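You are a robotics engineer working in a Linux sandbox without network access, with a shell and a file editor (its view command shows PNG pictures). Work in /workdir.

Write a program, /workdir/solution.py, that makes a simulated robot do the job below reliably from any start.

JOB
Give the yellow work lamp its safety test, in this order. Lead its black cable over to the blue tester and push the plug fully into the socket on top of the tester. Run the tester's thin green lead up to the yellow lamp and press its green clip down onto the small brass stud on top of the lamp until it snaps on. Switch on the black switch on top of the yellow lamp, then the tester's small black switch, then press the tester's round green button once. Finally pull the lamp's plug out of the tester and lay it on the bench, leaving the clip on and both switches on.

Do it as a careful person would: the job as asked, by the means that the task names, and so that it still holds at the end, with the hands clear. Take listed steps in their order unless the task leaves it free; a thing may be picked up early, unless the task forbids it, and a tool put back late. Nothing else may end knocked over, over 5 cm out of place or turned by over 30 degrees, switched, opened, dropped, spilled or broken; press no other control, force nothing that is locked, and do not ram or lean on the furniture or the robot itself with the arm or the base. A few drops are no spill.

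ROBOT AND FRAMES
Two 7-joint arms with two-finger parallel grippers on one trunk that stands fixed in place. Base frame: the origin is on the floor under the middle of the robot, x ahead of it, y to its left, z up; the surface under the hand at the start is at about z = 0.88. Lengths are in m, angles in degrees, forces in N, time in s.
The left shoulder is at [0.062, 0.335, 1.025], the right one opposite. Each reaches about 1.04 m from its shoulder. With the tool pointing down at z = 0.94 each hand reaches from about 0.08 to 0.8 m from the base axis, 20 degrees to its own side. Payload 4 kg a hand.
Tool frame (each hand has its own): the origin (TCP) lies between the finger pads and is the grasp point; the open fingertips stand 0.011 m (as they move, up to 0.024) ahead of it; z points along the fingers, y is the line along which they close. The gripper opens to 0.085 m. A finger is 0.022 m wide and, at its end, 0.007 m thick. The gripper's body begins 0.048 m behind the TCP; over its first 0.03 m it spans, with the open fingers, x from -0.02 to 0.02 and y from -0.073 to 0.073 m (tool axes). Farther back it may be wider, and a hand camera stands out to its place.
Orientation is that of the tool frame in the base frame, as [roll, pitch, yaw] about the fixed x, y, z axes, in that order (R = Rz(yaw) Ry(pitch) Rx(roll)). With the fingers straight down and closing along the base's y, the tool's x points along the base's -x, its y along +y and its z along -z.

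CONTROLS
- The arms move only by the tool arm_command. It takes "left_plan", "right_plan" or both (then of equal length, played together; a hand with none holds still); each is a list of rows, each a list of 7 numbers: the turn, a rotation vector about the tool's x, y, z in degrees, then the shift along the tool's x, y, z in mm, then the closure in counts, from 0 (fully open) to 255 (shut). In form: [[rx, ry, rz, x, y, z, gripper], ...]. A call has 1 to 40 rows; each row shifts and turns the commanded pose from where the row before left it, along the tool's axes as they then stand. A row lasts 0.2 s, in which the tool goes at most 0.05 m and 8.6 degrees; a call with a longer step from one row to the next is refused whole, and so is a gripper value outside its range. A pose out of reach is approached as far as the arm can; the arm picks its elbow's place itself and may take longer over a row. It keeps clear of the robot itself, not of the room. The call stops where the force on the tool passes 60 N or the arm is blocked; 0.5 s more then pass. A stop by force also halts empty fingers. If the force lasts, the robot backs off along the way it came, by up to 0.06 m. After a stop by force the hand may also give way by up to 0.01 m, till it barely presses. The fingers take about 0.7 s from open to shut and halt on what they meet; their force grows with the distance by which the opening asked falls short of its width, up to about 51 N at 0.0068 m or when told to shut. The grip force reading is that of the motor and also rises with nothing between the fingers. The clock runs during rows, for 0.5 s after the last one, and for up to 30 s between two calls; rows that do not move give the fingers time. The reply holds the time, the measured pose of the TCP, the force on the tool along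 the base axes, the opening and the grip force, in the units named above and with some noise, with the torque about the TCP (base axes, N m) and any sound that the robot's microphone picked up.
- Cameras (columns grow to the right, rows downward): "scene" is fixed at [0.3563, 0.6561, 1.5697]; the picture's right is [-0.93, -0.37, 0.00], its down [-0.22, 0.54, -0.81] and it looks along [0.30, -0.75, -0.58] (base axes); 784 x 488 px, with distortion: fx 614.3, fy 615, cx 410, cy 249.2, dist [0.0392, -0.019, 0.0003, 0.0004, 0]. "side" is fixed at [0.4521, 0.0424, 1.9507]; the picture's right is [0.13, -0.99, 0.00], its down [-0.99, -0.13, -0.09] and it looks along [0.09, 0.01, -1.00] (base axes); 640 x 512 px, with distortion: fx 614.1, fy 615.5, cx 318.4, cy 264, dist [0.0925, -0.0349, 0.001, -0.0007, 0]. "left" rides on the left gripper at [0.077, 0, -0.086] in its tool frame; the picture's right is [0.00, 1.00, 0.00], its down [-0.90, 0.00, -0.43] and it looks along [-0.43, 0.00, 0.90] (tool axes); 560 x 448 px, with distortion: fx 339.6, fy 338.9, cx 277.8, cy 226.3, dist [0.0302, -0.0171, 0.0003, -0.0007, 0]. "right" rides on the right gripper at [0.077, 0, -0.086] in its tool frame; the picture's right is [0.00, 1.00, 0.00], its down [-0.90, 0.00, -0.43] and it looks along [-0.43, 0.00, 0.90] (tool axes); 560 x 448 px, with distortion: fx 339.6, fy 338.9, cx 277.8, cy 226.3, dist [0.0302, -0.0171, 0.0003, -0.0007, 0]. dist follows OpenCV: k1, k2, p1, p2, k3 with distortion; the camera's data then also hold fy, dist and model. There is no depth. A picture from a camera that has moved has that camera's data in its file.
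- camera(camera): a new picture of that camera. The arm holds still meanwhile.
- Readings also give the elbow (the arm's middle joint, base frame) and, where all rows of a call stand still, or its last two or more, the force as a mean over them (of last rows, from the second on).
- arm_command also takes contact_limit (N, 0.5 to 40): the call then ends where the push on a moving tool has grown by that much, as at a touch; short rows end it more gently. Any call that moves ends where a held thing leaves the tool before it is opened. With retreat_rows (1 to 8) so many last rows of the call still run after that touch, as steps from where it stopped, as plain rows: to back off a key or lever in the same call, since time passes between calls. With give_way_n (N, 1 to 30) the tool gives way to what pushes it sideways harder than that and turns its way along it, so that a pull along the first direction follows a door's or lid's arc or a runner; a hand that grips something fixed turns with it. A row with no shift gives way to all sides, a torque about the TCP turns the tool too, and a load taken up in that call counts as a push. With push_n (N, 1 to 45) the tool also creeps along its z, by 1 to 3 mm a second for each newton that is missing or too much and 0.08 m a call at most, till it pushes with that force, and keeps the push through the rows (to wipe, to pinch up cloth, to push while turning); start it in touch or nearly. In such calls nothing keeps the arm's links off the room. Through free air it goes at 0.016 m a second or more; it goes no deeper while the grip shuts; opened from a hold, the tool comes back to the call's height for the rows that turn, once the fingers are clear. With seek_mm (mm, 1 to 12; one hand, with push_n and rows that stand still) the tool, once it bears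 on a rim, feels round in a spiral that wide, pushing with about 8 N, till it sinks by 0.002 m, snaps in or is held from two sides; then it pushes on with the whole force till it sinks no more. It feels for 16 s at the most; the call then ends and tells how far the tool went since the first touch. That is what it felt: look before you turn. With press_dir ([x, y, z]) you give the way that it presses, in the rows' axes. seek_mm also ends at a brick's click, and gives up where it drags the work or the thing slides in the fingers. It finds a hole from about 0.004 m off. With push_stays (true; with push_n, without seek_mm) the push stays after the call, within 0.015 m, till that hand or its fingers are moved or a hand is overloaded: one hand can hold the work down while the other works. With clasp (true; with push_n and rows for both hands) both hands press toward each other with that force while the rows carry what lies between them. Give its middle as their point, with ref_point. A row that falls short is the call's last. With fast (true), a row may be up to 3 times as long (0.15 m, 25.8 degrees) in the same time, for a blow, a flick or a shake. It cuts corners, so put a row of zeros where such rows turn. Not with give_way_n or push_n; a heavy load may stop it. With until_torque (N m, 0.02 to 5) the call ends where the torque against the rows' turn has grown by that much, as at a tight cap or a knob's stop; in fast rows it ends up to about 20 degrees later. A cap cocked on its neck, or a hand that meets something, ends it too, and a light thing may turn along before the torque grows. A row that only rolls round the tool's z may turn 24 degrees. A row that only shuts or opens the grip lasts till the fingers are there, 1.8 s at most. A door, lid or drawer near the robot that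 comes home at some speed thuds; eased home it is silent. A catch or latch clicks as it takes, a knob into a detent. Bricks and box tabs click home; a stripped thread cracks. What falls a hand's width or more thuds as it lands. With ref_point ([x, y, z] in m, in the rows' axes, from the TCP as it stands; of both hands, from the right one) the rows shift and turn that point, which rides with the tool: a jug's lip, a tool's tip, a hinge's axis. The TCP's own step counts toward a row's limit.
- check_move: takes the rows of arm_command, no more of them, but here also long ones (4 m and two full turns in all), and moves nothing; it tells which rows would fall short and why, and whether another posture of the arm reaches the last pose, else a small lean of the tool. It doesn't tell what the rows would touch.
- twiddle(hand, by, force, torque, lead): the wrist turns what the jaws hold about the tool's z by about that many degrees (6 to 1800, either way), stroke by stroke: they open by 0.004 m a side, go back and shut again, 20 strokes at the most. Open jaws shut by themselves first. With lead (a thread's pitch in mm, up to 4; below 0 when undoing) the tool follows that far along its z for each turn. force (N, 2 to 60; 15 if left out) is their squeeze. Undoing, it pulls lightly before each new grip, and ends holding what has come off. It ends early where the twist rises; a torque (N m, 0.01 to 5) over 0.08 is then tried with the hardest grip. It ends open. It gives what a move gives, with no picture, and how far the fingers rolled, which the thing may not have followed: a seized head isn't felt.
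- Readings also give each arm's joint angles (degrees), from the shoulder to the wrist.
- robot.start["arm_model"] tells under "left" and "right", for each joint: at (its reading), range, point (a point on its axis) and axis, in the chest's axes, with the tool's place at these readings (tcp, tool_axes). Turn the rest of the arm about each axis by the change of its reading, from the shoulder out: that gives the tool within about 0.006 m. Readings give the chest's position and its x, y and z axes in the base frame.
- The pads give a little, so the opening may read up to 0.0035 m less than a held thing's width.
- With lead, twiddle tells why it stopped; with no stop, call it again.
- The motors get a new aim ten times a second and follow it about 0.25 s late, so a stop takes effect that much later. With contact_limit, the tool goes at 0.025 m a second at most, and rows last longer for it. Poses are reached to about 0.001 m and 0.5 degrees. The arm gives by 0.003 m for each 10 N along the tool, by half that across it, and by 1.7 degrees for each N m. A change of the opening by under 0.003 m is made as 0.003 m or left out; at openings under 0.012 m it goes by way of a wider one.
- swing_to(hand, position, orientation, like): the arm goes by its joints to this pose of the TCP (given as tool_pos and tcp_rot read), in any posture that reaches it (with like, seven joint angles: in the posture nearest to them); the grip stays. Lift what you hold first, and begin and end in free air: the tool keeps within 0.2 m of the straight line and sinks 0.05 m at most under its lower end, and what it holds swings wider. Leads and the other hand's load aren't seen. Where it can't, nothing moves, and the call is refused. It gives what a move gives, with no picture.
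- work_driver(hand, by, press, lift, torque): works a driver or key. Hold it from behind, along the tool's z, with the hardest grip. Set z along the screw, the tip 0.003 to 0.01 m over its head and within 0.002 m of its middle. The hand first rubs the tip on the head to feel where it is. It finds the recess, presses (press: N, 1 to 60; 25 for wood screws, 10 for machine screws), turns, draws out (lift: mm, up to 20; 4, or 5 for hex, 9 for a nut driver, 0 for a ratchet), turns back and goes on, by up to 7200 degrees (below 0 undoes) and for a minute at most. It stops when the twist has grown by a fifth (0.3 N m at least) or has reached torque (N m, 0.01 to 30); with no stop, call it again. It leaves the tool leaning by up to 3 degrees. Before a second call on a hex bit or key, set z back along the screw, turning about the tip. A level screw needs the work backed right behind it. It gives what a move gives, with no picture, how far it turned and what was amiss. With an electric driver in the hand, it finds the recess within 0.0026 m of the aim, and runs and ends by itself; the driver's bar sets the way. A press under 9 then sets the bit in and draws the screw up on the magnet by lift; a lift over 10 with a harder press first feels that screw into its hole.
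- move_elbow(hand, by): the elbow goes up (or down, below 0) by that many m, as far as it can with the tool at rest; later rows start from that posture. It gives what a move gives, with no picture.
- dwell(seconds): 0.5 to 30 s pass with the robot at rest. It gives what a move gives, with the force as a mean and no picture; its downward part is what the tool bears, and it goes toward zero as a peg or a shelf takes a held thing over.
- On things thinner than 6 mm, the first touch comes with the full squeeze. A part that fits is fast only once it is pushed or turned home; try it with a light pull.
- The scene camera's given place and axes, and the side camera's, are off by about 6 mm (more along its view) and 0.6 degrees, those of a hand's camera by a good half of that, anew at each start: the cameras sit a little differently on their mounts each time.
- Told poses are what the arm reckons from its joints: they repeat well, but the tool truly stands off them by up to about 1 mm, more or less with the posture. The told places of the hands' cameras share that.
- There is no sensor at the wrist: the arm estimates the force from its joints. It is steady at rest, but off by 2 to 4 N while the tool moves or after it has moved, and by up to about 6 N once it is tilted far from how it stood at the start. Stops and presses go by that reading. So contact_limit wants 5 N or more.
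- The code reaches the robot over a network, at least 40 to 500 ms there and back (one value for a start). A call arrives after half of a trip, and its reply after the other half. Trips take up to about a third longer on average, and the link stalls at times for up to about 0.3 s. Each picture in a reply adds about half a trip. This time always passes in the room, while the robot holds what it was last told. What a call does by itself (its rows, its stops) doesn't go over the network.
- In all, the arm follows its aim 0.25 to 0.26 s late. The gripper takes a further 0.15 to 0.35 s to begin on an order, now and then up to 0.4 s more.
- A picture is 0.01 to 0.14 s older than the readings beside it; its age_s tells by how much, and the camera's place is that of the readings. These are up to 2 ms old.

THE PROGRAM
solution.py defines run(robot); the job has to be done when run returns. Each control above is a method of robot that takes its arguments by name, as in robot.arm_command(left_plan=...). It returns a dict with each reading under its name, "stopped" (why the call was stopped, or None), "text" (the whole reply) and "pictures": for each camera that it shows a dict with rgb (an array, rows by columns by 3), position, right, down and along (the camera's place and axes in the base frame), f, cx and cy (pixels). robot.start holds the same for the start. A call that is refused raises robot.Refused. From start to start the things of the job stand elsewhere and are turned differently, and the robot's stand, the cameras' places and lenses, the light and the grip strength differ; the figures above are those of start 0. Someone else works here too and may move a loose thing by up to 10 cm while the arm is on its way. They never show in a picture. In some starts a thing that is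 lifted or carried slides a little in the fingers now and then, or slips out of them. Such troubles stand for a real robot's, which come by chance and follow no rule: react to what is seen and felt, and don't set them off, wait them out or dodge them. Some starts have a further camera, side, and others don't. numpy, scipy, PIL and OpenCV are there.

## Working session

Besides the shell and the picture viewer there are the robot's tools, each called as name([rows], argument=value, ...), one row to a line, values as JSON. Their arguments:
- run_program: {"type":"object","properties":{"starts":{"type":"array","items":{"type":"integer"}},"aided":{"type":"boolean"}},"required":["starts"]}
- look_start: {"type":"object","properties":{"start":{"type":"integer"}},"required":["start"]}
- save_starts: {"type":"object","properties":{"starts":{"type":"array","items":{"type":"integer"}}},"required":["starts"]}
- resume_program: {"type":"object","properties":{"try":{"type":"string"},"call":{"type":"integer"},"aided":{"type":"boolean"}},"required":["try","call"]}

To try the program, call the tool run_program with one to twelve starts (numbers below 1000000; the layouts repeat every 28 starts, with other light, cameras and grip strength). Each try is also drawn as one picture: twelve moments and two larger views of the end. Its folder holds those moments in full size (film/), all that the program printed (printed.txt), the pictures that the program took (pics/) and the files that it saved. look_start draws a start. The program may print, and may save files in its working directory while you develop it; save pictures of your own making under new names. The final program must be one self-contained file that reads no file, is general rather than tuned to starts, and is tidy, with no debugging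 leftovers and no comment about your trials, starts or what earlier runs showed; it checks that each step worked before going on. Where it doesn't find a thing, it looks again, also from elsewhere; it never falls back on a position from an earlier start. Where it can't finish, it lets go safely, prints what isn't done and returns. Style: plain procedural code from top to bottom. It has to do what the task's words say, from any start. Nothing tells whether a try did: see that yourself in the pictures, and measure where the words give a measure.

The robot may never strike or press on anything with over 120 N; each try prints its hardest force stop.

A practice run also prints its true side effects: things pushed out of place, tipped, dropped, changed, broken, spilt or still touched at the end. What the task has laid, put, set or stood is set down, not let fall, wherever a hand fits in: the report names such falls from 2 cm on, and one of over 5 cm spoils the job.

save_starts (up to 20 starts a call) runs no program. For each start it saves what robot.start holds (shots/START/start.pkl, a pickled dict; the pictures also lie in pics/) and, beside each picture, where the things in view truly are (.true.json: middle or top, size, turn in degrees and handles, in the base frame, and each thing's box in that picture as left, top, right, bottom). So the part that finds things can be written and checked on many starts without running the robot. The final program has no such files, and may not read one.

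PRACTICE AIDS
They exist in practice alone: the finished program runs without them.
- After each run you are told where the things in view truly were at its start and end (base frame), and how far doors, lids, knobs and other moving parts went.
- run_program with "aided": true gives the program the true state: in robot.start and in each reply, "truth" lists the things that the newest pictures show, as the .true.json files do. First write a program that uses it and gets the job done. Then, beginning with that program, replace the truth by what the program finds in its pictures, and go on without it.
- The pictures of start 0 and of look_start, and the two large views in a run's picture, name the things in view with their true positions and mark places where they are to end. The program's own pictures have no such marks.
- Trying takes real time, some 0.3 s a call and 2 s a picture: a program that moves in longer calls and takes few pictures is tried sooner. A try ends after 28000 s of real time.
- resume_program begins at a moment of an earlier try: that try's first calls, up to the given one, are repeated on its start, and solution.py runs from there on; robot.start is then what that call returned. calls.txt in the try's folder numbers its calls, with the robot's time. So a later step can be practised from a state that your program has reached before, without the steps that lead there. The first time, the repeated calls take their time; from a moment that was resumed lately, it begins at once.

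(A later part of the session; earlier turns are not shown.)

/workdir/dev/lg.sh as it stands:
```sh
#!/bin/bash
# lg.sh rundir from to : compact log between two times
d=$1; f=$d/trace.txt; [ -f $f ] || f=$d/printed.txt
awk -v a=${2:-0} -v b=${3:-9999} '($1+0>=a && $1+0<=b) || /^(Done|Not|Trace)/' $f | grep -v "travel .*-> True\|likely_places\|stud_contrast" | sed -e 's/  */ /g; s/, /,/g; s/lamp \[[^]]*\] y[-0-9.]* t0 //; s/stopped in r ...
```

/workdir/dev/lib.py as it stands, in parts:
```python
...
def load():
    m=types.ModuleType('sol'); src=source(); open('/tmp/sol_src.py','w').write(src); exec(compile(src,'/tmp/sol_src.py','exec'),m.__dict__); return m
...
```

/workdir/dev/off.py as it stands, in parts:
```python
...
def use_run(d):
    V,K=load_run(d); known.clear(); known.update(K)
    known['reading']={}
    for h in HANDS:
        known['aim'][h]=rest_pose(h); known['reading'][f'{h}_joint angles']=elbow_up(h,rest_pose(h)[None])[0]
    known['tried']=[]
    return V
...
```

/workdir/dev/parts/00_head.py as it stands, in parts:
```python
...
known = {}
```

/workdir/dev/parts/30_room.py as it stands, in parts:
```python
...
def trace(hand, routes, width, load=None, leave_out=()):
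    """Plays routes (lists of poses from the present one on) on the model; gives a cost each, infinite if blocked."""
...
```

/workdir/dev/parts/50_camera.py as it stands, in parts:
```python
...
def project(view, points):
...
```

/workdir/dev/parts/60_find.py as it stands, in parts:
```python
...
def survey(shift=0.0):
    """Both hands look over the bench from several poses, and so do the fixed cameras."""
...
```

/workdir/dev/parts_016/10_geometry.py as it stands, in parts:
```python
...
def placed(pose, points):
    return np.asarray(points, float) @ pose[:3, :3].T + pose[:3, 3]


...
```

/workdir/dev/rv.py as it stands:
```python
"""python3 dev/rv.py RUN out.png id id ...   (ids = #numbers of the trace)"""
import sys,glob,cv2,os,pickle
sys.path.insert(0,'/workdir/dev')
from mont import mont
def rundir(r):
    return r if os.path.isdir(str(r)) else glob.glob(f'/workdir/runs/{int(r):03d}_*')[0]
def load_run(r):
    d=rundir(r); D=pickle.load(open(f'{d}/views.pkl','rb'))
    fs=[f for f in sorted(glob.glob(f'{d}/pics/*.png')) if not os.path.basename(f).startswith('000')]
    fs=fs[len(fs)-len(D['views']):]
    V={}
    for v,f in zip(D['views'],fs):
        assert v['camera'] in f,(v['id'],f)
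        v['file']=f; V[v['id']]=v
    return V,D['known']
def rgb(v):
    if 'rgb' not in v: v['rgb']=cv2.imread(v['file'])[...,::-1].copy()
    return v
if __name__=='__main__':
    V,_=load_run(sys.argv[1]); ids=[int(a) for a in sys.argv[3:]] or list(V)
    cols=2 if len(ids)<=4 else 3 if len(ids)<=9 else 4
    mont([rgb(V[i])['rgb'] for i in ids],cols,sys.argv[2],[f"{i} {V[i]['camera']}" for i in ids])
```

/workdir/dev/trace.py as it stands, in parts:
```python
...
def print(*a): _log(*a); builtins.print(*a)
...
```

run_program(starts=[4,19,20], aided=true)

```text
start 4: the program ran to its end; ended at 127 s after 73 calls; force stops 0; side effects: none; picture: runs/018_start4/film.png
truly, at the start (base frame, m): yellow task lamp plug middle [0.752, 0.047, 0.902], turned 173.0 degrees; test outlet on top of the appliance tester middle [0.55, -0.145, 0.958], turned 90.0 degrees; yellow task lamp middle [0.614, 0.165, 0.967], turned -173.0 degrees; yellow task lamp switch middle [0.613, 0.17, 1.06], turned to -0.0 degrees (shut 0.0, open 60.0); appliance tester power switch middle [0.515, 0.015, 0.95], turned to -0.0 degrees (shut 0.0, open 60.0); appliance tester test button middle [0.52, -0.04, 0.944], slid to -0.0 (shut 0.0, open 0.004); voltage pen switch middle [0.367, -0.283, 0.908], turned to -0.0 degrees (shut 0.0, open 60.0); voltage pen middle [0.357, -0.335, 0.891], turned 170.0 degrees; heat gun lead middle [0.712, -0.478, 1.041]; electrician bench second drawer middle [0.476, -0.262, 0.762], slid to 0.0 (shut 0.0, open 0.34); green earth clip middle [0.47, 0.17, 0.897], turned -90.0 degrees; white flex offcut middle [0.332, 0.075, 0.883]; earth test lead middle [0.409, 0.016, 0.883]; hank of earth sleeving middle [0.717, 0.125, 1.461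], turned -90.0 degrees
truly, at the end (base frame, m): yellow task lamp plug middle [0.55, -0.145, 0.979], turned 90.0 degrees; test outlet on top of the appliance tester middle [0.55, -0.145, 0.958], turned 90.0 degrees; yellow task lamp middle [0.62, 0.141, 0.967], turned -173.0 degrees; yellow task lamp switch middle [0.619, 0.146, 1.06], turned to -0.0 degrees (shut 0.0, open 60.0); appliance tester power switch middle [0.515, 0.015, 0.95], turned to -0.0 degrees (shut 0.0, open 60.0); appliance tester test button middle [0.52, -0.04, 0.944], slid to -0.0 (shut 0.0, open 0.004); heat gun dial middle [0.455, -0.55, 1.095], turned to 0.0 degrees (shut 0.0, open 120.0); red task lamp switch middle [0.595, 0.48, 1.06], turned to -0.0 degrees (shut 0.0, open 60.0); box of cable clips middle [0.697, -0.392, 1.472], turned -92.0 degrees; box of cable clips middle [0.697, -0.485, 1.472], turned -89.0 degrees; red task lamp middle [0.6, 0.48, 0.967], turned -90.0 degrees; voltage pen switch middle [0.367, -0.283, 0.908], turned to -0.0 degrees (shut 0.0, open 60.0); cross screwdriver middle [0.703, -0.2, 1.465], turned -92.0 degrees; voltage pen middle [0.357, -0.335, 0.891], turned 170.0 degrees; heat gun lead middle [0.712, -0.478, 1.041]; green earth clip middle [0.47, 0.17, 0.897], turned -90.0 degrees
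truly, parts that move: yellow task lamp switch turns from 0 (shut) to 60 (open) degrees: -0 at the start, -0 to -0 on the way, -0 at the end; appliance tester power switch turns from 0 (shut) to 60 (open) degrees: -0 at the start, -0 to -0 on the way, -0 at the end; appliance tester test button slides from 0 (shut) to 4 (open) mm: -0 at the start, -0 to -0 on the way, -0 at the end; voltage pen switch turns from 0 (shut) to 60 (open) degrees: -0 at the start, -0 to -0 on the way, -0 at the end; electrician bench second drawer slides from 0 (shut) to 340 (open) mm: 0 at the start, 0 to 0 on the way, 0 at the end; red task lamp switch turns from 0 (shut) to 60 (open) degrees: -0 at the start, -0 to -0 on the way, -0 at the end; electrician bench first drawer slides from 0 (shut) to 340 (open) mm: 0 at the start, 0 to 0 on the way, 0 at the end; heat gun dial turns from 0 (shut) to 120 (open) degrees: 0 at the start, 0 to 0 on the way, 0 at the end
Done: find the tester and the lamp
Done: plug the lamp into the tester
Not done: snap the clip onto the stud
Not done: switch the lamp on
Not done: switch the tester on
Not done: press the test button
Not done: unplug the lamp and lay the plug on the bench
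Not done: see that the clip and both switches are still on

start 19: the program ran to its end; ended at 115 s after 71 calls; force stops 0; side effects: none; picture: runs/018_start19/film.png
truly, at the start (base frame, m): yellow task lamp plug middle [0.792, 0.241, 0.902], turned 73.0 degrees; test outlet on top of the appliance tester middle [0.55, -0.195, 0.958], turned 90.0 degrees; yellow task lamp middle [0.746, 0.103, 0.967], turned -162.0 degrees; yellow task lamp switch middle [0.744, 0.108, 1.06], turned to -0.0 degrees (shut 0.0, open 60.0); appliance tester power switch middle [0.515, -0.035, 0.95], turned to -0.0 degrees (shut 0.0, open 60.0); appliance tester test button middle [0.52, -0.09, 0.944], slid to -0.0 (shut 0.0, open 0.004); voltage pen switch middle [0.367, -0.333, 0.908], turned to -0.0 degrees (shut 0.0, open 60.0); voltage pen middle [0.357, -0.385, 0.891], turned 170.0 degrees; heat gun dial middle [0.455, -0.6, 1.095], turned to 0.0 degrees (shut 0.0, open 120.0); electrician bench second drawer middle [0.476, -0.312, 0.762], slid to 0.0 (shut 0.0, open 0.34); earth test lead middle [0.409, -0.034, 0.883]; heat gun lead middle [0.712, -0.528, 1.041]; green earth clip middle [0.47, 0.12, 0.897], turned -90.0 degrees; red task lamp switch middle [0.595, 0.43, 1.06], turned to -0.0 degrees (shut 0.0, open 60.0); ceiling rose middle [0.71, 0.21, 1.467], turned -88.0 degrees; white flex offcut middle [0.332, 0.025, 0.883]
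truly, at the end (base frame, m): yellow task lamp plug middle [0.55, -0.195, 0.979], turned 90.0 degrees; test outlet on top of the appliance tester middle [0.55, -0.195, 0.958], turned 90.0 degrees; yellow task lamp middle [0.719, 0.059, 0.967], turned -136.0 degrees; yellow task lamp switch middle [0.716, 0.063, 1.06], turned to -0.0 degrees (shut 0.0, open 60.0); appliance tester power switch middle [0.515, -0.035, 0.95], turned to -0.0 degrees (shut 0.0, open 60.0); appliance tester test button middle [0.52, -0.09, 0.944], slid to -0.0 (shut 0.0, open 0.004); red task lamp switch middle [0.595, 0.43, 1.06], turned to -0.0 degrees (shut 0.0, open 60.0); heat gun dial middle [0.455, -0.6, 1.095], turned to 0.0 degrees (shut 0.0, open 120.0); ceiling rose middle [0.71, 0.41, 1.467], turned -89.0 degrees; ceiling rose middle [0.71, 0.31, 1.467], turned -89.0 degrees; red task lamp middle [0.6, 0.43, 0.967], turned -90.0 degrees; cross screwdriver middle [0.703, -0.25, 1.465], turned -92.0 degrees; voltage pen switch middle [0.367, -0.333, 0.908], turned to -0.0 degrees (shut 0.0, open 60.0); ceiling rose middle [0.71, 0.21, 1.467], turned -88.0 degrees; voltage pen middle [0.357, -0.385, 0.891], turned 170.0 degrees; heat gun lead middle [0.712, -0.528, 1.041]
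truly, parts that move: yellow task lamp switch turns from 0 (shut) to 60 (open) degrees: -0 at the start, -0 to -0 on the way, -0 at the end; appliance tester power switch turns from 0 (shut) to 60 (open) degrees: -0 at the start, -0 to -0 on the way, -0 at the end; appliance tester test button slides from 0 (shut) to 4 (open) mm: -0 at the start, -0 to -0 on the way, -0 at the end; voltage pen switch turns from 0 (shut) to 60 (open) degrees: -0 at the start, -0 to -0 on the way, -0 at the end; heat gun dial turns from 0 (shut) to 120 (open) degrees: 0 at the start, 0 to 0 on the way, 0 at the end; electrician bench second drawer slides from 0 (shut) to 340 (open) mm: 0 at the start, 0 to 0 on the way, 0 at the end; red task lamp switch turns from 0 (shut) to 60 (open) degrees: -0 at the start, -0 to -0 on the way, -0 at the end; electrician bench first drawer slides from 0 (shut) to 340 (open) mm: 0 at the start, 0 to 0 on the way, 0 at the end
Done: find the tester and the lamp
Done: plug the lamp into the tester
Not done: snap the clip onto the stud
Not done: switch the lamp on
Not done: switch the tester on
Not done: press the test button
Not done: unplug the lamp and lay the plug on the bench
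Not done: see that the clip and both switches are still on

start 20: the program ran to its end; ended at 447 s after 298 calls; force stops 0; side effects: none; picture: runs/018_start20/film.png
truly, at the start (base frame, m): yellow task lamp plug middle [0.742, 0.139, 0.898], turned -145.0 degrees; test outlet on top of the appliance tester middle [0.55, -0.245, 0.958], turned 90.0 degrees; yellow task lamp middle [0.765, 0.007, 0.967], turned -55.0 degrees; yellow task lamp switch middle [0.761, 0.004, 1.06], turned to -0.0 degrees (shut 0.0, open 60.0); appliance tester power switch middle [0.515, -0.085, 0.95], turned to -0.0 degrees (shut 0.0, open 60.0); appliance tester test button middle [0.52, -0.14, 0.944], slid to -0.0 (shut 0.0, open 0.004); red task lamp switch middle [0.595, 0.38, 1.06], turned to -0.0 degrees (shut 0.0, open 60.0); red task lamp middle [0.6, 0.38, 0.967], turned -90.0 degrees; green earth clip middle [0.47, 0.07, 0.897], turned -90.0 degrees; voltage pen switch middle [0.367, -0.382, 0.908], turned to -0.0 degrees (shut 0.0, open 60.0); electrician bench first drawer middle [0.476, 0.16, 0.762], slid to 0.0 (shut 0.0, open 0.34); earth test lead middle [0.409, -0.084, 0.883]; yellow task lamp lead middle [0.695, 0.136, 0.92]; white flex offcut middle [0.332, -0.025, 0.883]; red task lamp lead middle [0.747, 0.319, 0.899]
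truly, at the end (base frame, m): yellow task lamp plug middle [0.55, -0.245, 0.979], turned 90.0 degrees; test outlet on top of the appliance tester middle [0.55, -0.245, 0.958], turned 90.0 degrees; yellow task lamp middle [0.729, 0.006, 0.967], turned -29.0 degrees; yellow task lamp switch middle [0.726, 0.002, 1.06], turned to -0.0 degrees (shut 0.0, open 60.0); appliance tester power switch middle [0.515, -0.085, 0.95], turned to -0.0 degrees (shut 0.0, open 60.0); appliance tester test button middle [0.52, -0.14, 0.944], slid to -0.0 (shut 0.0, open 0.004); red task lamp switch middle [0.595, 0.38, 1.06], turned to -0.0 degrees (shut 0.0, open 60.0); heat gun dial middle [0.456, -0.65, 1.095], turned to 0.0 degrees (shut 0.0, open 120.0); ceiling rose middle [0.71, 0.36, 1.467], turned -89.0 degrees; red task lamp middle [0.6, 0.38, 0.967], turned -90.0 degrees; ceiling rose middle [0.71, 0.26, 1.467], turned -89.0 degrees; voltage pen switch middle [0.367, -0.382, 0.908], turned to -0.0 degrees (shut 0.0, open 60.0); voltage pen middle [0.358, -0.435, 0.891], turned 170.0 degrees; ceiling rose middle [0.71, 0.16, 1.467], turned -88.0 degrees; green earth clip middle [0.396, 0.184, 0.897], turned -16.0 degrees; heat gun lead middle [0.712, -0.578, 1.041]
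truly, parts that move: yellow task lamp switch turns from 0 (shut) to 60 (open) degrees: -0 at the start, -0 to -0 on the way, -0 at the end; appliance tester power switch turns from 0 (shut) to 60 (open) degrees: -0 at the start, -0 to -0 on the way, -0 at the end; appliance tester test button slides from 0 (shut) to 4 (open) mm: -0 at the start, -0 to -0 on the way, -0 at the end; red task lamp switch turns from 0 (shut) to 60 (open) degrees: -0 at the start, -0 to -0 on the way, -0 at the end; voltage pen switch turns from 0 (shut) to 60 (open) degrees: -0 at the start, -0 to -0 on the way, -0 at the end; electrician bench first drawer slides from 0 (shut) to 340 (open) mm: 0 at the start, 0 to 0 on the way, 0 at the end; heat gun dial turns from 0 (shut) to 120 (open) degrees: 0 at the start, 0 to 0 on the way, 0 at the end; electrician bench second drawer slides from 0 (shut) to 340 (open) mm: 0 at the start, 0 to 0 on the way, 0 at the end
Done: find the tester and the lamp
Done: plug the lamp into the tester
Not done: snap the clip onto the stud
Not done: switch the lamp on
Not done: switch the tester on
Not done: press the test button
Not done: unplug the lamp and lay the plug on the bench
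Not done: see that the clip and both switches are still on
```

```bash
cd /workdir; cat > dev/cf.py <<'EOF'
"""cable film: python3 dev/cf.py RUN out.png camera first last"""
exec(open('/workdir/dev/off.py').read())
d,out,cam,a,b=sys.argv[1:6]
V=use_run(d); ims=[]
for i,v in V.items():
    if v['camera']==cam and int(a)<=i<=int(b):
        rgb(v); c=project(v,placed(known['tester'],(0.1,0.2,0.06))).astype(int)
        im=cv2.copyMakeBorder(v['rgb'],220,220,220,220,0)[c[1]+220-170:c[1]+220+170,c[0]+220-200:c[0]+220+200].copy()
        cv2.putText(im,str(i),(5,22),0,0.7,(255,0,255),2); ims.append(im)
print(len(ims))
ims+=[np.zeros_like(ims[0])]*(-len(ims)%5)
cv2.imwrite(out,np.vstack([np.hstack(ims[i:i+5]) for i in range(0,len(ims),5)])[...,::-1])
EOF
python3 dev/cf.py runs/018_start4 /tmp/a.png side 0 200;  python3 dev/cf.py runs/018_start4 /tmp/b.png scene 0 200; python3 -c "
import cv2,numpy as np
cv2.imwrite('/tmp/a.png',np.vstack([cv2.imread('/tmp/a.png'),cv2.imread('/tmp/b.png')]))"
```

```text
7
7
```

View /tmp/a.png

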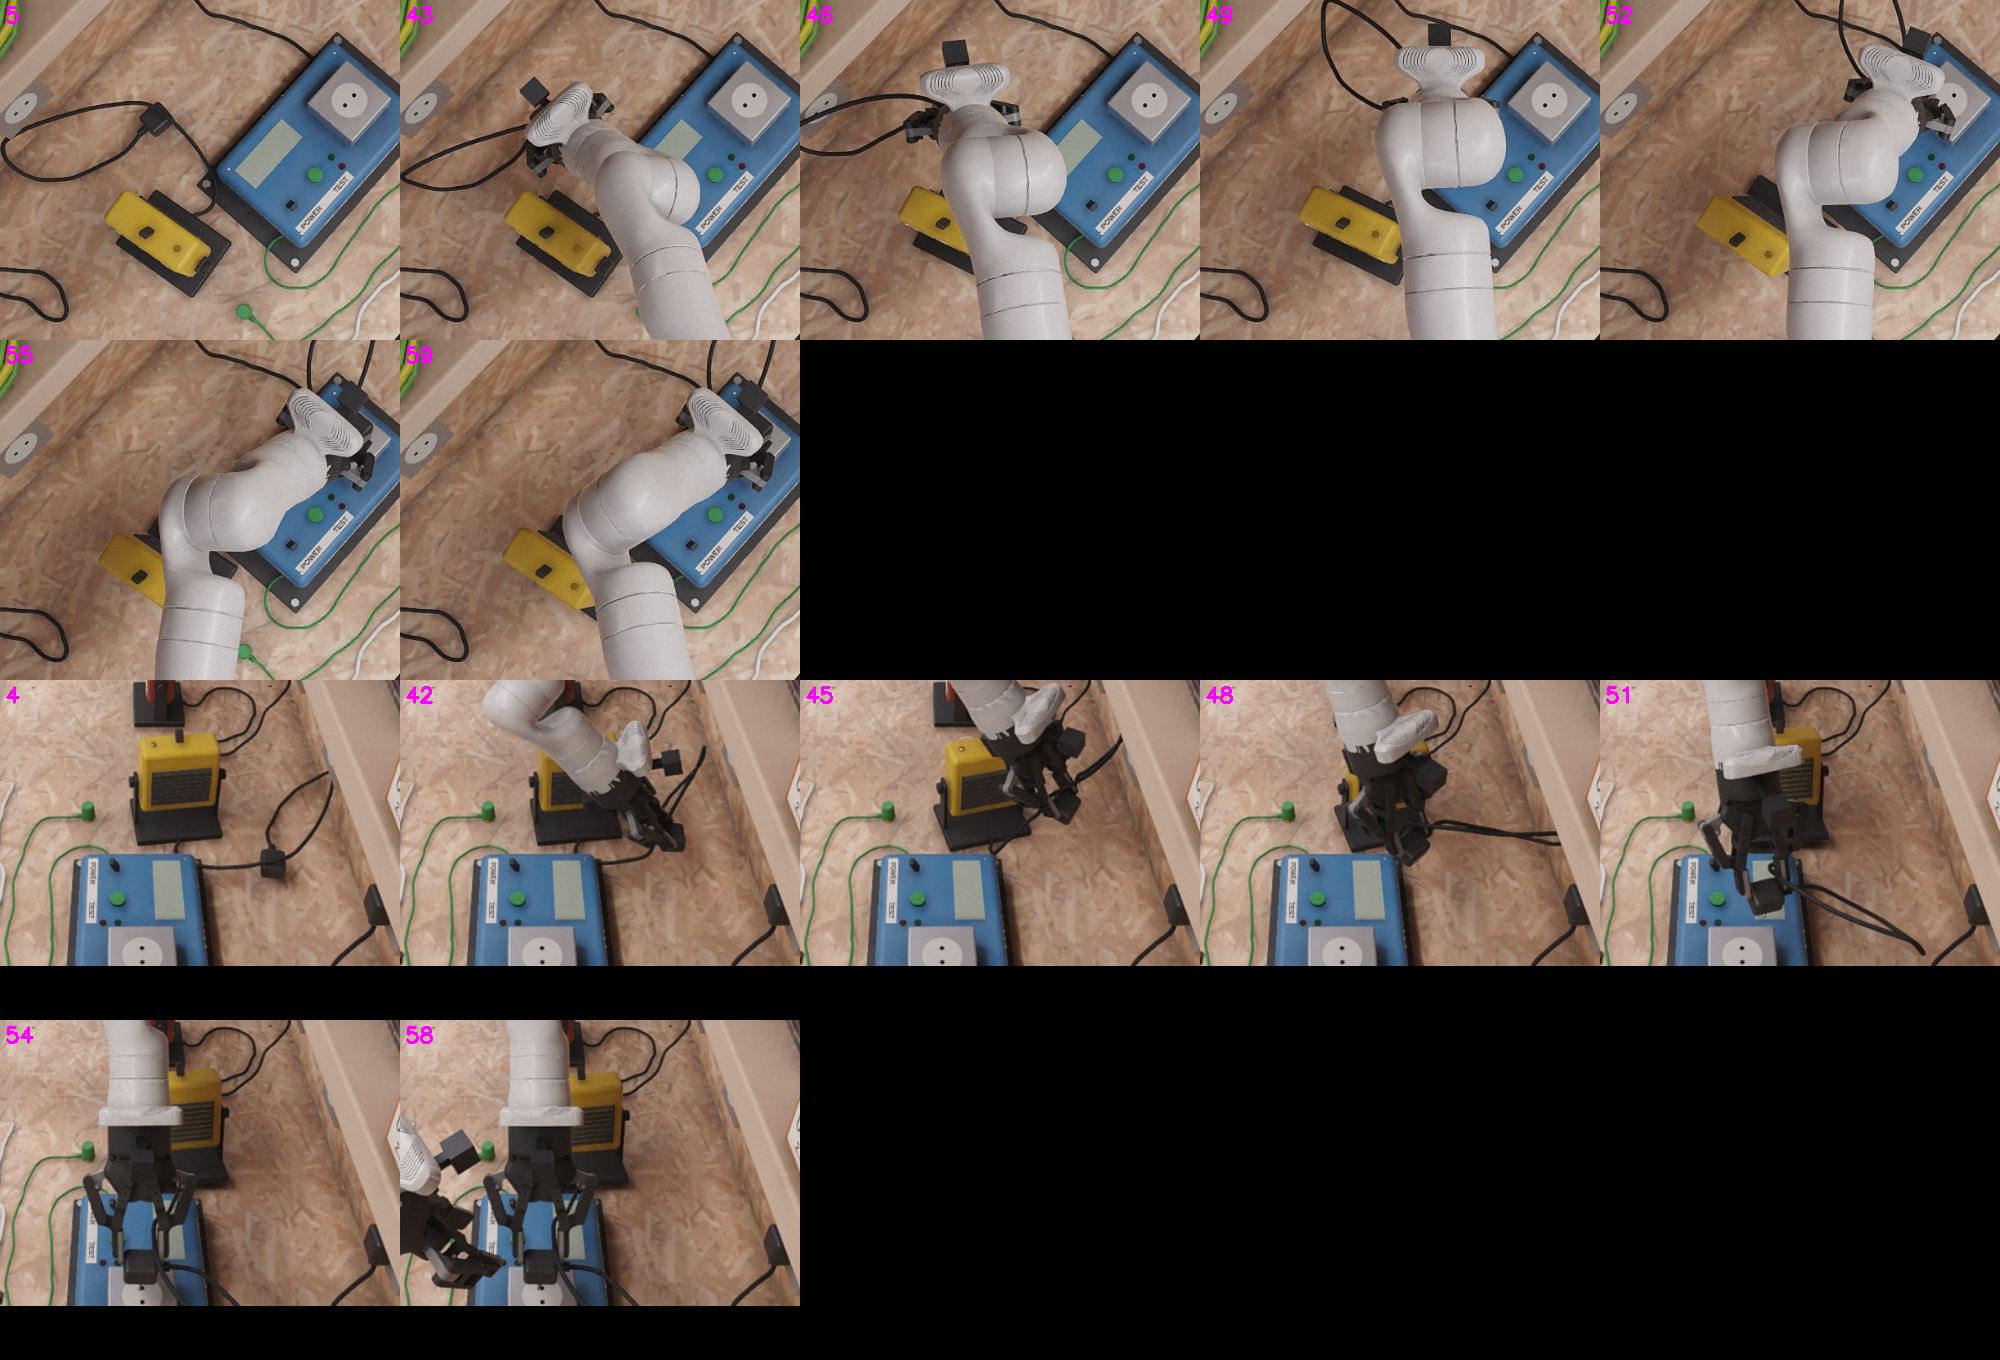

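```bash
cd /workdir; python3 dev/cf.py runs/018_start19 /tmp/a.png scene 0 200;  python3 dev/cf.py runs/018_start20 /tmp/b.png scene 0 200; python3 -c "
import cv2,numpy as np
cv2.imwrite('/tmp/a.png',np.vstack([cv2.imread('/tmp/a.png'),cv2.imread('/tmp/b.png')]))"; grep -a "close_on\|best_goal\|lay_down\|insert_plug\|plan_carry.*()$" runs/018_start20/trace.txt | cut -c1-150;  grep -a "close_on\|best_goal\|lay_down\|insert_plug" runs/018_start19/trace.txt | cut -c1-150
```

```text
9
16
  58.8    close_on right plug [[-12.7, -35.0, 13.7] [-135.0, 0.0, -90.0]] 0.010
  68.3    close_on -> False
  97.2    close_on right plug [[-8.4, -41.1, 15.6] [-148.4, 17.2, -79.7]] 0.010
 104.6    close_on -> False
 127.4    close_on left plug [[-11.9, -41.1, 12.9] [133.2, -14.0, 104.4]] 0.010
 132.2    close_on -> True
 132.2  insert_plug left
 138.6  insert_plug -> False
 138.6    lay_down left plug
 138.6      best_goal left plug (([[449.3, 45.1, 911.2] [0.0, 0.0, 0.0]],3.792),([[449.3, 45.1, 911.2] [0.0, 0.0, 45.0]],3.089),([[449.3, 45.1, 911.2]
 147.6    lay_down -> False
 238.5    close_on right plug [[-8.4, -41.1, 15.6] [148.4, -17.2, 100.3]] 0.010
 243.5    close_on -> True
 243.5  insert_plug right
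 245.3  insert_plug -> False
 245.3    lay_down right plug
 245.3      best_goal right plug (([[449.3, 45.1, 911.2] [0.0, 0.0, 0.0]],3.792),([[449.3, 45.1, 911.2] [0.0, 0.0, 45.0]],3.089),([[449.3, 45.1, 911.2
 262.0    lay_down -> True cpu 0.7
 340.2    close_on left plug [[15.5, -35.0, 10.0] [120.0, -0.0, -90.0]] 0.010
 345.0    close_on -> True
 345.0  insert_plug left
 346.8  insert_plug -> False
 346.8    lay_down left plug
 346.8      best_goal left plug (([[449.3, 45.1, 911.2] [0.0, 0.0, 0.0]],3.792),([[449.3, 45.1, 911.2] [0.0, 0.0, 45.0]],3.089),([[449.3, 45.1, 911.2]
 363.3    lay_down -> True
 398.9    close_on left plug [[22.4, -0.0, 18.8] [180.0, -50.0, 180.0]] 0.040
 404.0    close_on -> True
 404.0  insert_plug left
 404.0    best_goal left plug (([[548.7, -245.2, 989.0] [-0.0, -0.0, 89.9]],0),([[548.7, -245.2, 989.0] [0.0, 0.0, -90.1]],4)) -> [[548.7, -245.2, 989
 436.1  insert_plug -> True cpu 1.1
  52.5    close_on left plug [[0.0, 13.9, 13.4] [180.0, -20.0, -90.0]] 0.036
  58.3    close_on -> True
  58.3  insert_plug left
  58.3    best_goal left plug (([[548.9, -193.8, 988.9] [-0.0, 0.1, 90.0]],0),([[548.9, -193.8, 988.9] [0.0, -0.1, -90.0]],4)) -> [[548.9, -193.8, 988
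  96.8  insert_plug -> True cpu 1.0
```

View /tmp/a.png

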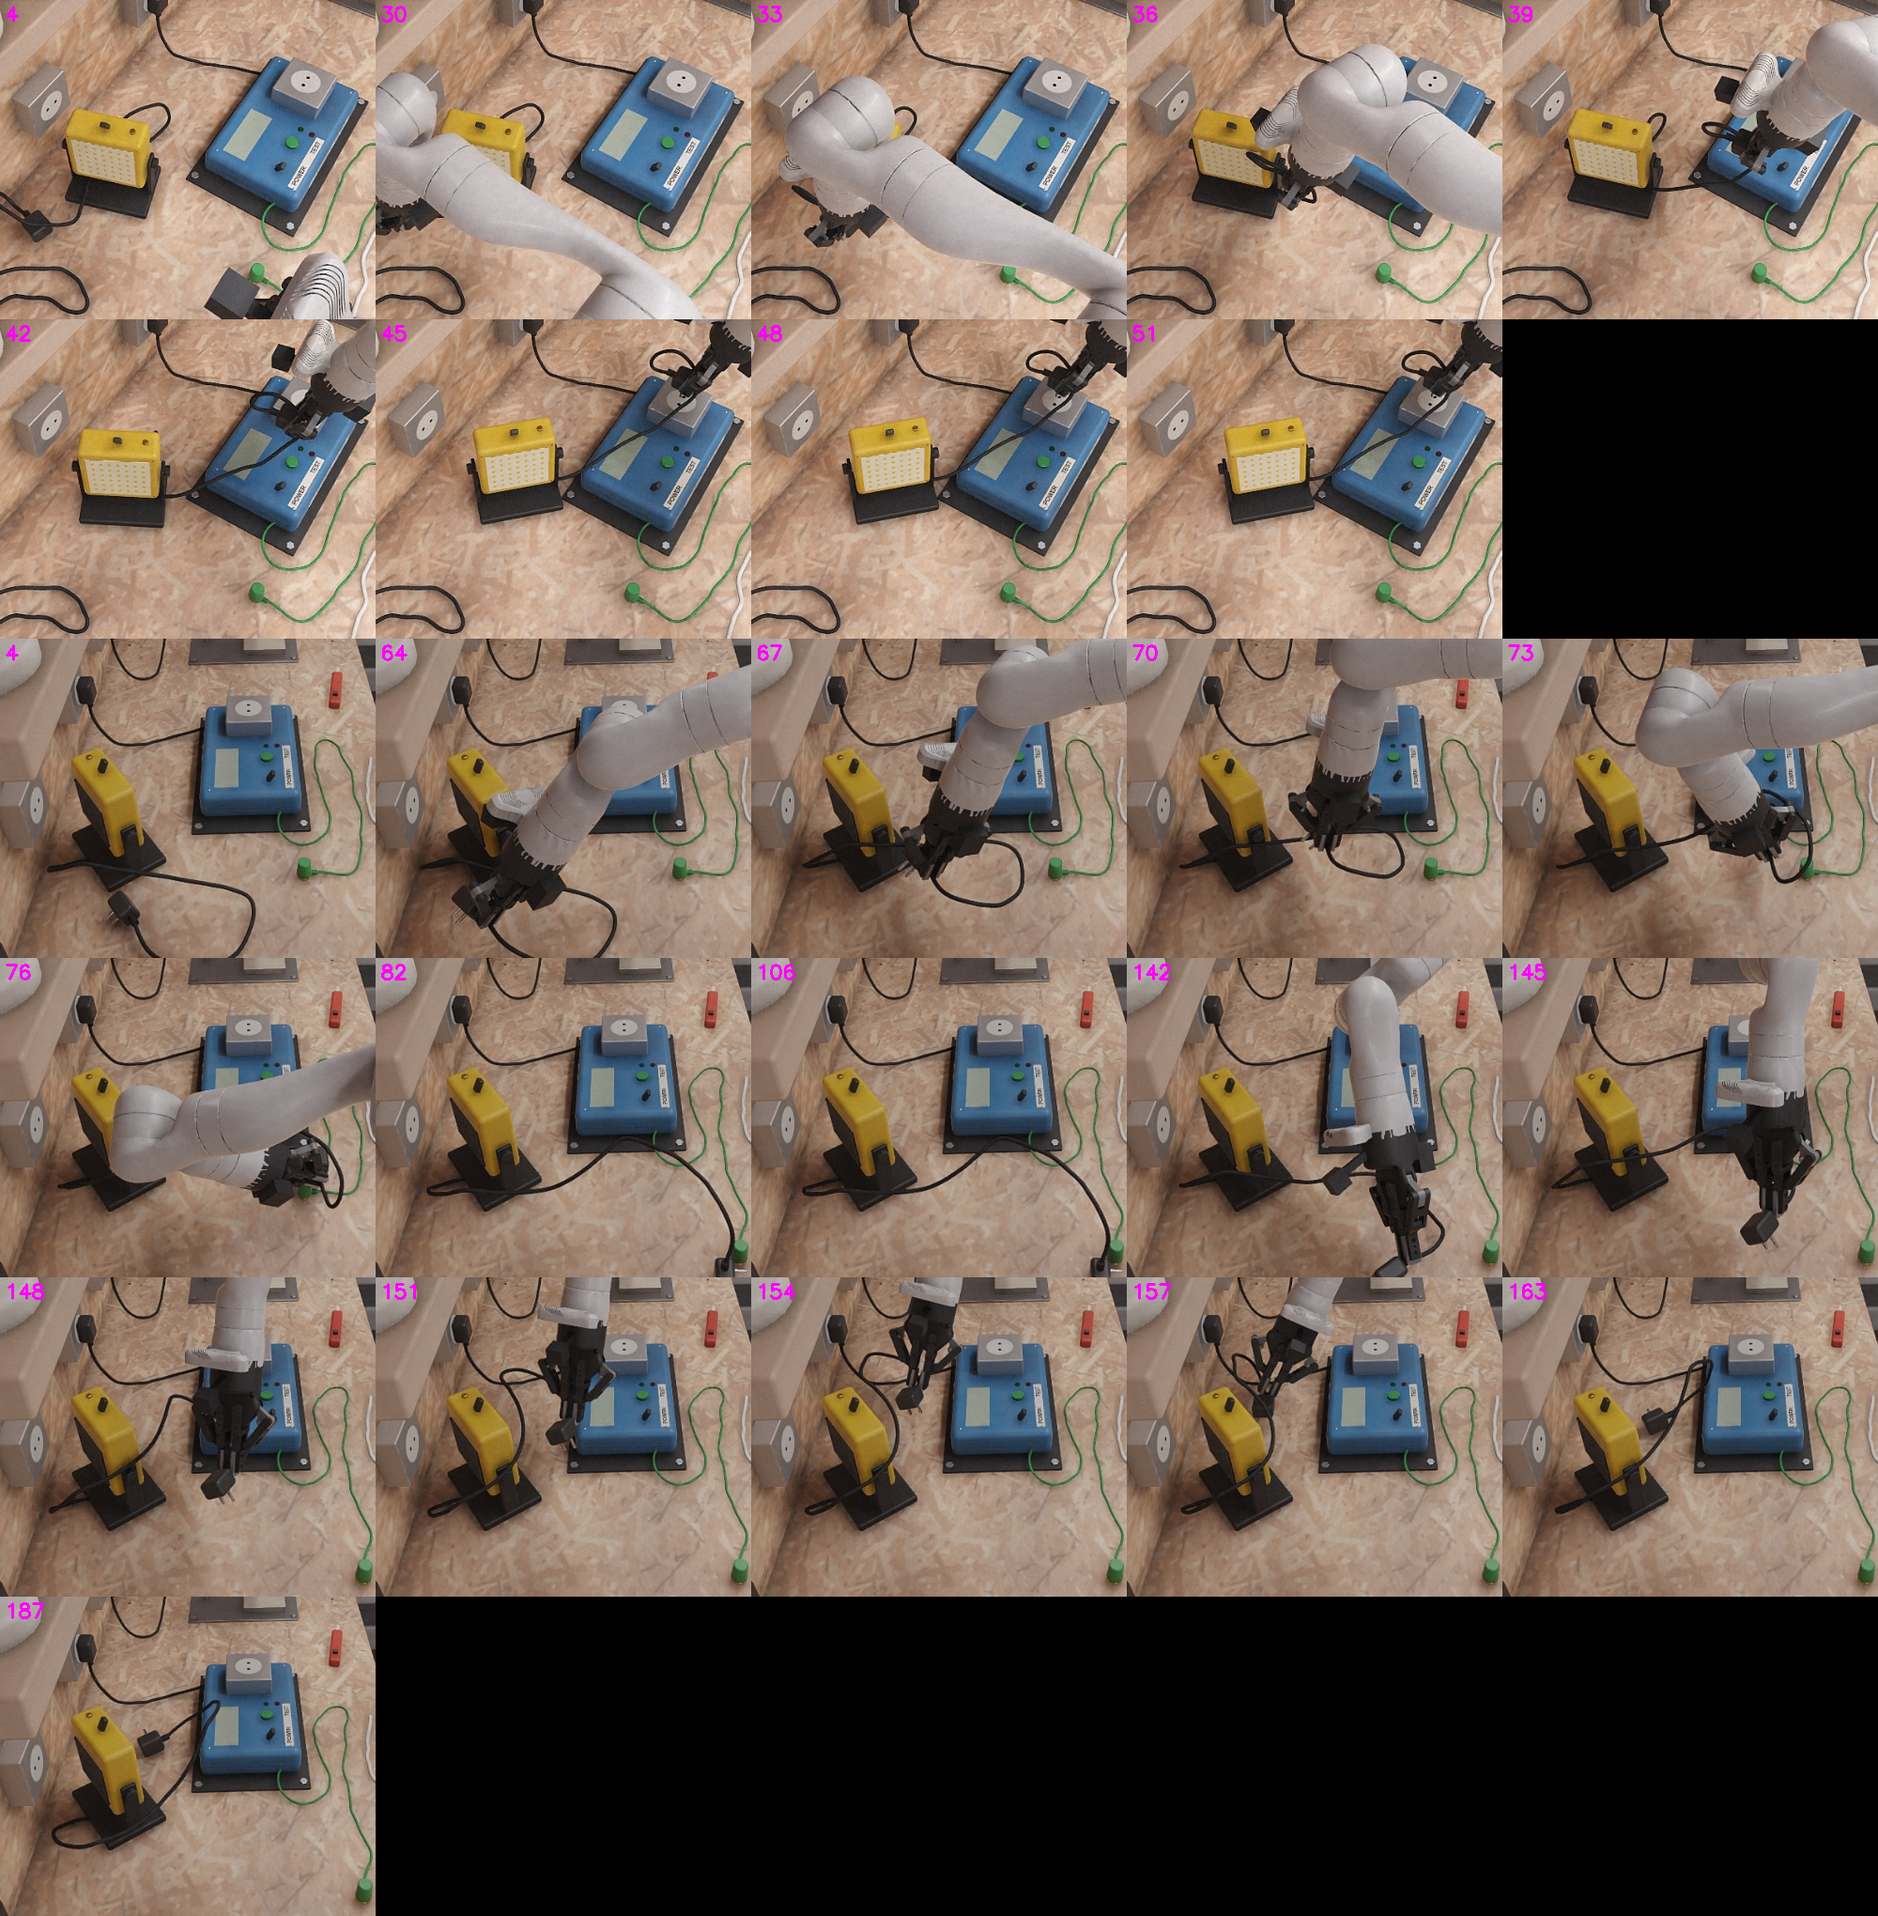

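```bash
cd /workdir; cat > dev/grips.py <<'EOF'
import sys,re,glob
for d in sys.argv[1:]:
    L=open(d+'/trace.txt').read().splitlines(); out=[]; truth=''
    for i,l in enumerate(L):
        m=re.search(r'pic \w+ plug (\[[^]]*\]) y([-\d.]+) t(\d+)',l)
        if m: truth=f"{m[1].replace(' ','')} y{float(m[2]):.0f} t{m[3]}"
        m=re.search(r'^ *([\d.]+) +close_on (left|right) (plug|clip) \[(\[[^]]*\]) (\[[^]]*\])\] ([\d.]+)',l)
        if m:
            res=next(x for x in L[i:] if 'close_on ->' in x).split('->')[1].split()[0]
            w=[re.search(r' w ([\d.]+)',x)[1] for x in L[i:i+8] if re.search(r'arm_c \w 1 ',x)][:1]
            kind={'0.036':'SIDES','0.040':'ENDS','0.010':'NECK','0.022':'clip'}[m[6]]
            out.append(f"  {float(m[1]):.0f}s {m[2][0]} {kind} {m[5].replace(' ','').replace('.0','') if kind!='clip' else ''} w{w} {res}  {truth if kind!='clip' else ''}")
        m=re.search(r'(insert_plug|snap_clip|lay_down|press_on_plug|pull_plug|push_plug_home) -> (\w+)',l)
        if m and out: out[-1]+=f" {m[1].split('_')[0]}:{m[2][0]}"
        if 'plan_carry' in l and l.rstrip().endswith('()'): out.append('  no plan '+truth)
        if re.search(r'survey( [-\d.]+)?$',l) and out: out[-1]+=' S'
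    print(d); print('\n'.join(out))
EOF
python3 dev/grips.py runs/017_start{7,10,11,12,14,16,22,24,25} runs/018_start20; python3 - <<'EOF'
import json,glob
for s in range(28):
    for f in glob.glob(f'/workdir/shots/{s}/pics/*.true.json'):
        J=json.load(open(f)); J=J if isinstance(J,list) else J.get('things',J)
        t=[t for t in J if t['name']=='yellow task lamp plug']
        if t: print(s,t[0].get('tilt'),end=' | '); break
EOF
```

```text
runs/017_start7
  48s l SIDES [180,-40,90] w['0.036'] True  [0.822,0.161,0.902] y-116 t0 push:T insert:T press:N press:N press:N press:N
  176s l clip  w['0.0224'] True   snap:T
  273s r SIDES [180,-10,90] w['0.0368'] True  [0.55,-0.195,0.981] y-90 t2 pull:T lay:T
runs/017_start10
  78s r SIDES [180,-10,-90] w['0.036'] True  [0.792,-0.186,0.9] y-58 t27 push:T insert:T press:N press:N
  198s l clip  w['0.022'] True   snap:T
  295s r SIDES [180,-20,-90] w['0.036'] True  [0.6,-0.245,0.979] y90 t1 pull:T lay:T
runs/017_start11
  52s r ENDS [180,-40,180] w['0.0399'] True  [0.918,-0.083,0.902] y-173 t2 push:T insert:T press:N
  141s r clip  w['0.0221'] True   snap:F lay:T S
  195s l clip  w['0.0216'] True   snap:T
  292s r SIDES [180,-30,90] w['0.0359'] True  [0.65,-0.245,0.979] y-90 t0 pull:T lay:T
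runs/017_start12
  55s l SIDES [-180,-40,-90] w['0.0358'] True  [0.788,0.187,0.902] y7 t2 push:T insert:T
  122s l clip  w['0.0224'] True   snap:T
  217s r SIDES [180,-20,-90] w['0.0358'] True  [0.55,-0.145,0.979] y90 t0 pull:T lay:T
runs/017_start14
  51s r SIDES [-180,-40,-90] w['0.0365'] True  [0.794,-0.053,0.902] y81 t16 push:T insert:T
  112s l clip  w['0.0225'] True   snap:T
  202s r SIDES [-180,-30,-90] w['0.036'] True  [0.65,-0.245,0.979] y90 t0 pull:T lay:T
runs/017_start16
  47s l SIDES [-180,-40,-90] w['0.0359'] True  [0.748,0.105,0.902] y11 t0 push:T insert:T press:N
  128s r clip  w['0.0222'] True   snap:F lay:T S
  188s r clip  w['0.0226'] True   snap:F lay:T S
  249s r clip  w['0.0222'] True   snap:F lay:T S
  309s r clip  w['0.0222'] True   snap:F lay:T S
  371s r clip  w['0.0218'] True   snap:T
  448s r SIDES [-180,-30,-90] w['0.0359'] True  [0.65,-0.195,0.98] y90 t0 pull:T lay:T
runs/017_start22
  52s r SIDES [180,-40,90] w['0.0364'] True  [0.833,-0.133,0.902] y-99 t1 push:T insert:T
  120s r clip  w['0.0221'] True   snap:F lay:T S
  186s l clip  w['0.0224'] True   snap:F lay:T S
  256s l clip  w['0.0221'] True   snap:F lay:T S
  324s l clip  w['0.0221'] True   snap:T
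  413s r SIDES [180,-20,90] w['0.036'] True  [0.6,-0.195,0.979] y-90 t0 pull:T lay:T
runs/017_start24
  45s r ENDS [180,-40,0] w['0.0406'] True  [0.875,-0.052,0.902] y-24 t7 push:T insert:T
  110s l clip  w['0.0222'] True   snap:T
  198s r SIDES [180,-20,-90] w['0.0359'] True  [0.6,-0.195,0.979] y90 t0 pull:T lay:T
runs/017_start25
  56s r SIDES [180,-40,90] w['0.036'] True  [0.9,-0.088,0.902] y-109 t0 push:T insert:T
  123s l clip  w['0.0225'] True   snap:T
  211s r SIDES [180,-30,90] w['0.036'] True  [0.65,-0.245,0.979] y-90 t0 pull:T lay:T
runs/018_start20
  59s r NECK [-135,0,-90] w['0.0'] False  [0.742,0.139,0.898] y-145 t70
  97s r NECK [-148.4,17.2,-79.7] w['0.0321'] False  [0.766,0.145,0.898] y-141 t70
  127s l NECK [133.2,-14,104.4] w['0.0108'] True  [0.786,0.168,0.898] y-135 t70 insert:F lay:F S S
  238s r NECK [148.4,-17.2,100.3] w['0.0104'] True  [0.528,0.272,0.899] y-58 t68 insert:F lay:T S S
  340s l NECK [120,-0,-90] w['0.0104'] True  [0.73,-0.129,0.901] y24 t90 insert:F lay:T S
  399s l ENDS [180,-50,180] w['0.0405'] True  [0.453,0.062,0.904] y141 t90 push:T insert:T
0 15 | 1 1 | 2 3 | 3 1 | 4 1 | 5 2 | 6 20 | 7 0 | 8 17 | 9 27 | 10 27 | 11 2 | 12 2 | 13 18 | 14 16 | 15 1 | 16 0 | 17 1 | 18 17 | 19 8 | 20 70 | 21 12 | 22 1 | 23 8 | 24 7 | 25 0 | 26 2 | 27 7 | 
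```

```bash
cd /workdir; W=210 dev/lg.sh runs/017_start16 125 165 | grep -v "pose_in\|stud_ev\|cable_near\|map_cable\|arm_c LR\|^Done" | sed 's/plug \[[^]]*\] y[-0-9.]* t[0-9]* //' | head -50; echo; W=210 dev/lg.sh runs/017_start22 120 150 | grep -v "pose_in\|stud_ev\|cable_near\|map_cable\|arm_c LR\|^Done" | sed 's/plug \[[^]]*\] y[-0-9.]* t[0-9]* //' | head -40
```

```text
 128.5 #66 arm_c R 16 [581.9,83,964.3] [179.1,-30.2,110.6] q [20,51,-13,51,-20,75,87] F [0.5,-1.5,0] w 0.0445 
 128.5 close_on right clip [[7.9,2.9,20.6] [-180,-30,-160]] 0.022
 128.5 #67 pic right clip [0.57,0.12,0.897] y-90.0 t0
 128.5 fit (v67) [[570.4,118.3,895.9] [0.6,0.6,-89.7]] (14,8,5..5) -> ([[570.5,122.4,895.8] [0.4,1.2,-89.1]],0.666)
 132.6 #68 arm_c R 13 {'contact_limit': 12} [572.7,114.4,916.6] [178.9,-30.9,111.3] q [22,54,-12,54,-22,68,89] F [-1.7,-0.9,1.4] w 0.0445 
 134.5 #69 arm_c R 1 [572.9,114.2,916.6] [178.9,-30.9,111.3] q [22,54,-12,54,-22,68,89] F [-1.6,-1,1.3] w 0.0222 
 134.5 close_on -> True
 134.5 take_hold -> right cpu 1.5
 136.2 #70 arm_c R 6 [577.9,99.5,965.6] [178.9,-30.9,111.3] q [21,52,-12,50,-21,75,87] F [-0.4,-0.4,0.1] w 0.0222 
 136.2 snap_clip right
 136.2 check_lamp right arr(2,4)
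 139.2 #71 arm_c R 10 [800.1,4.4,1127.3] [179.8,-50.1,45] q [17,42,2,50,-33,46,43] F [-0.6,-0.4,-0.2] w 0.0222 
 139.2 #72 pic right clip [0.809,0.012,1.111] y-156.0 t19
 139.2 fit (v72) [[867.1,71,880] [0,0,110.1]] -> ([[867.4,75.3,879.9] [0,0,109.9]],0.847)
 139.2 check_lamp -> v72
 139.2 best_goal right clip G -> None
 139.2 snap_clip -> False
 139.2 put_away right clip
 139.2 lay_down right clip
 139.2 best_goal right clip G -> [[570.5,122.4,895.8] [0.4,1.2,-89.1]]
 143.5 #73 arm_c R 16 [573,113.9,936.4] [179.1,-31,111.6] q [22,54,-15,51,-20,71,87] F [-0.3,-1.5,0.1] w 0.0222 
 146.0 #74 arm_c R 12 {'contact_limit': 6} [572.9,113.8,916.5] [179.1,-31,111.6] q [22,54,-13,53,-21,69,89] F [0.2,-0.2,2.4] w 0.0222 ['STOP 10 (right hand)
 147.2 #75 arm_c R 1 [572.9,113.8,916.4] [179.2,-31,111.6] q [22,54,-13,53,-21,69,89] F [0.2,-0.1,2] w 0.0449 
 148.9 #76 arm_c R 6 [581.3,92,969.9] [179.1,-30.9,111.6] q [20,52,-14,48,-21,76,87] F [0.1,0,0.5] w 0.0449 
 148.9 lay_down -> True
 148.9 survey
 153.7 #77 arm_c R 18 [419.4,-359.9,1270] [179.9,-35,-0.1] q [4,-16,8,89,0,73,4] F [-0.4,-1.1,-0.1] w 0.0846 
 153.7 #78 pic scene lamp [0.867,0.073,0.967] y110.0 t0
 153.7 #79 pic side lamp [0.867,0.073,0.967] y110.0 t0
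 157.0 #81 pic left clip [0.57,0.121,0.897] y-99.0 t0
 157.0 #82 pic right clip [0.57,0.121,0.897] y-99.0 t0
 160.2 #84 pic left clip [0.57,0.121,0.897] y-99.0 t0
 160.2 #85 pic right clip [0.57,0.121,0.897] y-99.0 t0
 162.2 #87 pic left clip [0.57,0.121,0.897] y-99.0 t0
 162.2 #88 pic right clip [0.57,0.121,0.897] y-99.0 t0
 164.1 #90 pic left clip [0.57,0.121,0.897] y-99.0 t0
 164.1 #91 pic right clip [0.57,0.121,0.897] y-99.0 t0

 123.0 #60 arm_c R 13 {'contact_limit': 12} [522.8,110.2,915.1] [-179,-31.4,110.7] q [22,49,-14,66,-23,63,90] F [-1.6,0,-1.2] w 0.0449 
 124.4 #61 arm_c R 1 [522.9,110.2,915.4] [-179,-31.4,110.7] q [22,49,-14,66,-23,63,90] F [-1.9,0.2,-1] w 0.0221 
 124.4 close_on -> True
 124.4 take_hold -> right cpu 1.6
 126.2 #62 arm_c R 6 [529,96.7,965.2] [-179.1,-31.4,110.7] q [21,46,-14,62,-23,70,88] F [-1,0.6,-2] w 0.0221 
 126.2 snap_clip right
 126.2 check_lamp right arr(2,4)
 129.8 #63 arm_c R 13 [764.1,152.4,1126.1] [-179.9,-49.8,29.9] q [45,47,26,43,-21,44,3] F [-2,-1.5,-3.2] w 0.0221 
 129.8 #64 pic right clip [0.777,0.16,1.113] y-172.0 t19
 129.8 fit (v64) [[844.7,198.7,879.9] [-0,0,-5.5]] -> ([[843.3,195.6,879.9] [-0,0,-5.2]],0.925)
 129.8 check_lamp -> v64
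 129.8 best_goal right clip G -> None
 129.8 snap_clip -> False
 129.8 put_away right clip
 129.8 lay_down right clip
 129.8 best_goal right clip G -> [[519.6,118.4,895] [-1.2,1,-88.9]]
 134.5 #65 arm_c R 17 [523,109.8,935.9] [-178.7,-31.4,110.4] q [24,48,-11,64,-25,66,89] F [-1.3,0.4,-0.6] w 0.0221 
 137.2 #66 arm_c R 12 {'contact_limit': 6} [523,110.3,915.4] [-179.1,-31.5,110.5] q [24,49,-10,66,-26,64,92] F [-1.3,-1.6,-1.7] w 0.0221 ['STOP 11 (right hand)
 138.7 #67 arm_c R 1 [523,110.3,915.3] [-179.1,-31.5,110.5] q [24,49,-10,66,-26,64,92] F [-1.2,-1.3,-2.3] w 0.0449 
 140.5 #68 arm_c R 6 [532.2,89,969.5] [-179.1,-31.5,110.5] q [22,45,-10,62,-25,71,90] F [-2.3,0.2,-3.7] w 0.0449 
 140.5 lay_down -> True
 140.5 survey
 145.1 #69 arm_c R 16 [420.6,-359.3,1271.8] [179.8,-35.1,0.2] q [-6,-16,2,88,-4,73,8] F [-1.8,1.1,-0.5] w 0.0847 
 145.1 #70 pic scene lamp [0.846,0.197,0.967] y-6.0 t0
 145.1 #71 pic side lamp [0.846,0.197,0.967] y-6.0 t0
 148.6 #73 pic left clip [0.522,0.121,0.899] y-91.0 t12
 148.6 #74 pic right clip [0.522,0.121,0.899] y-91.0 t12
```

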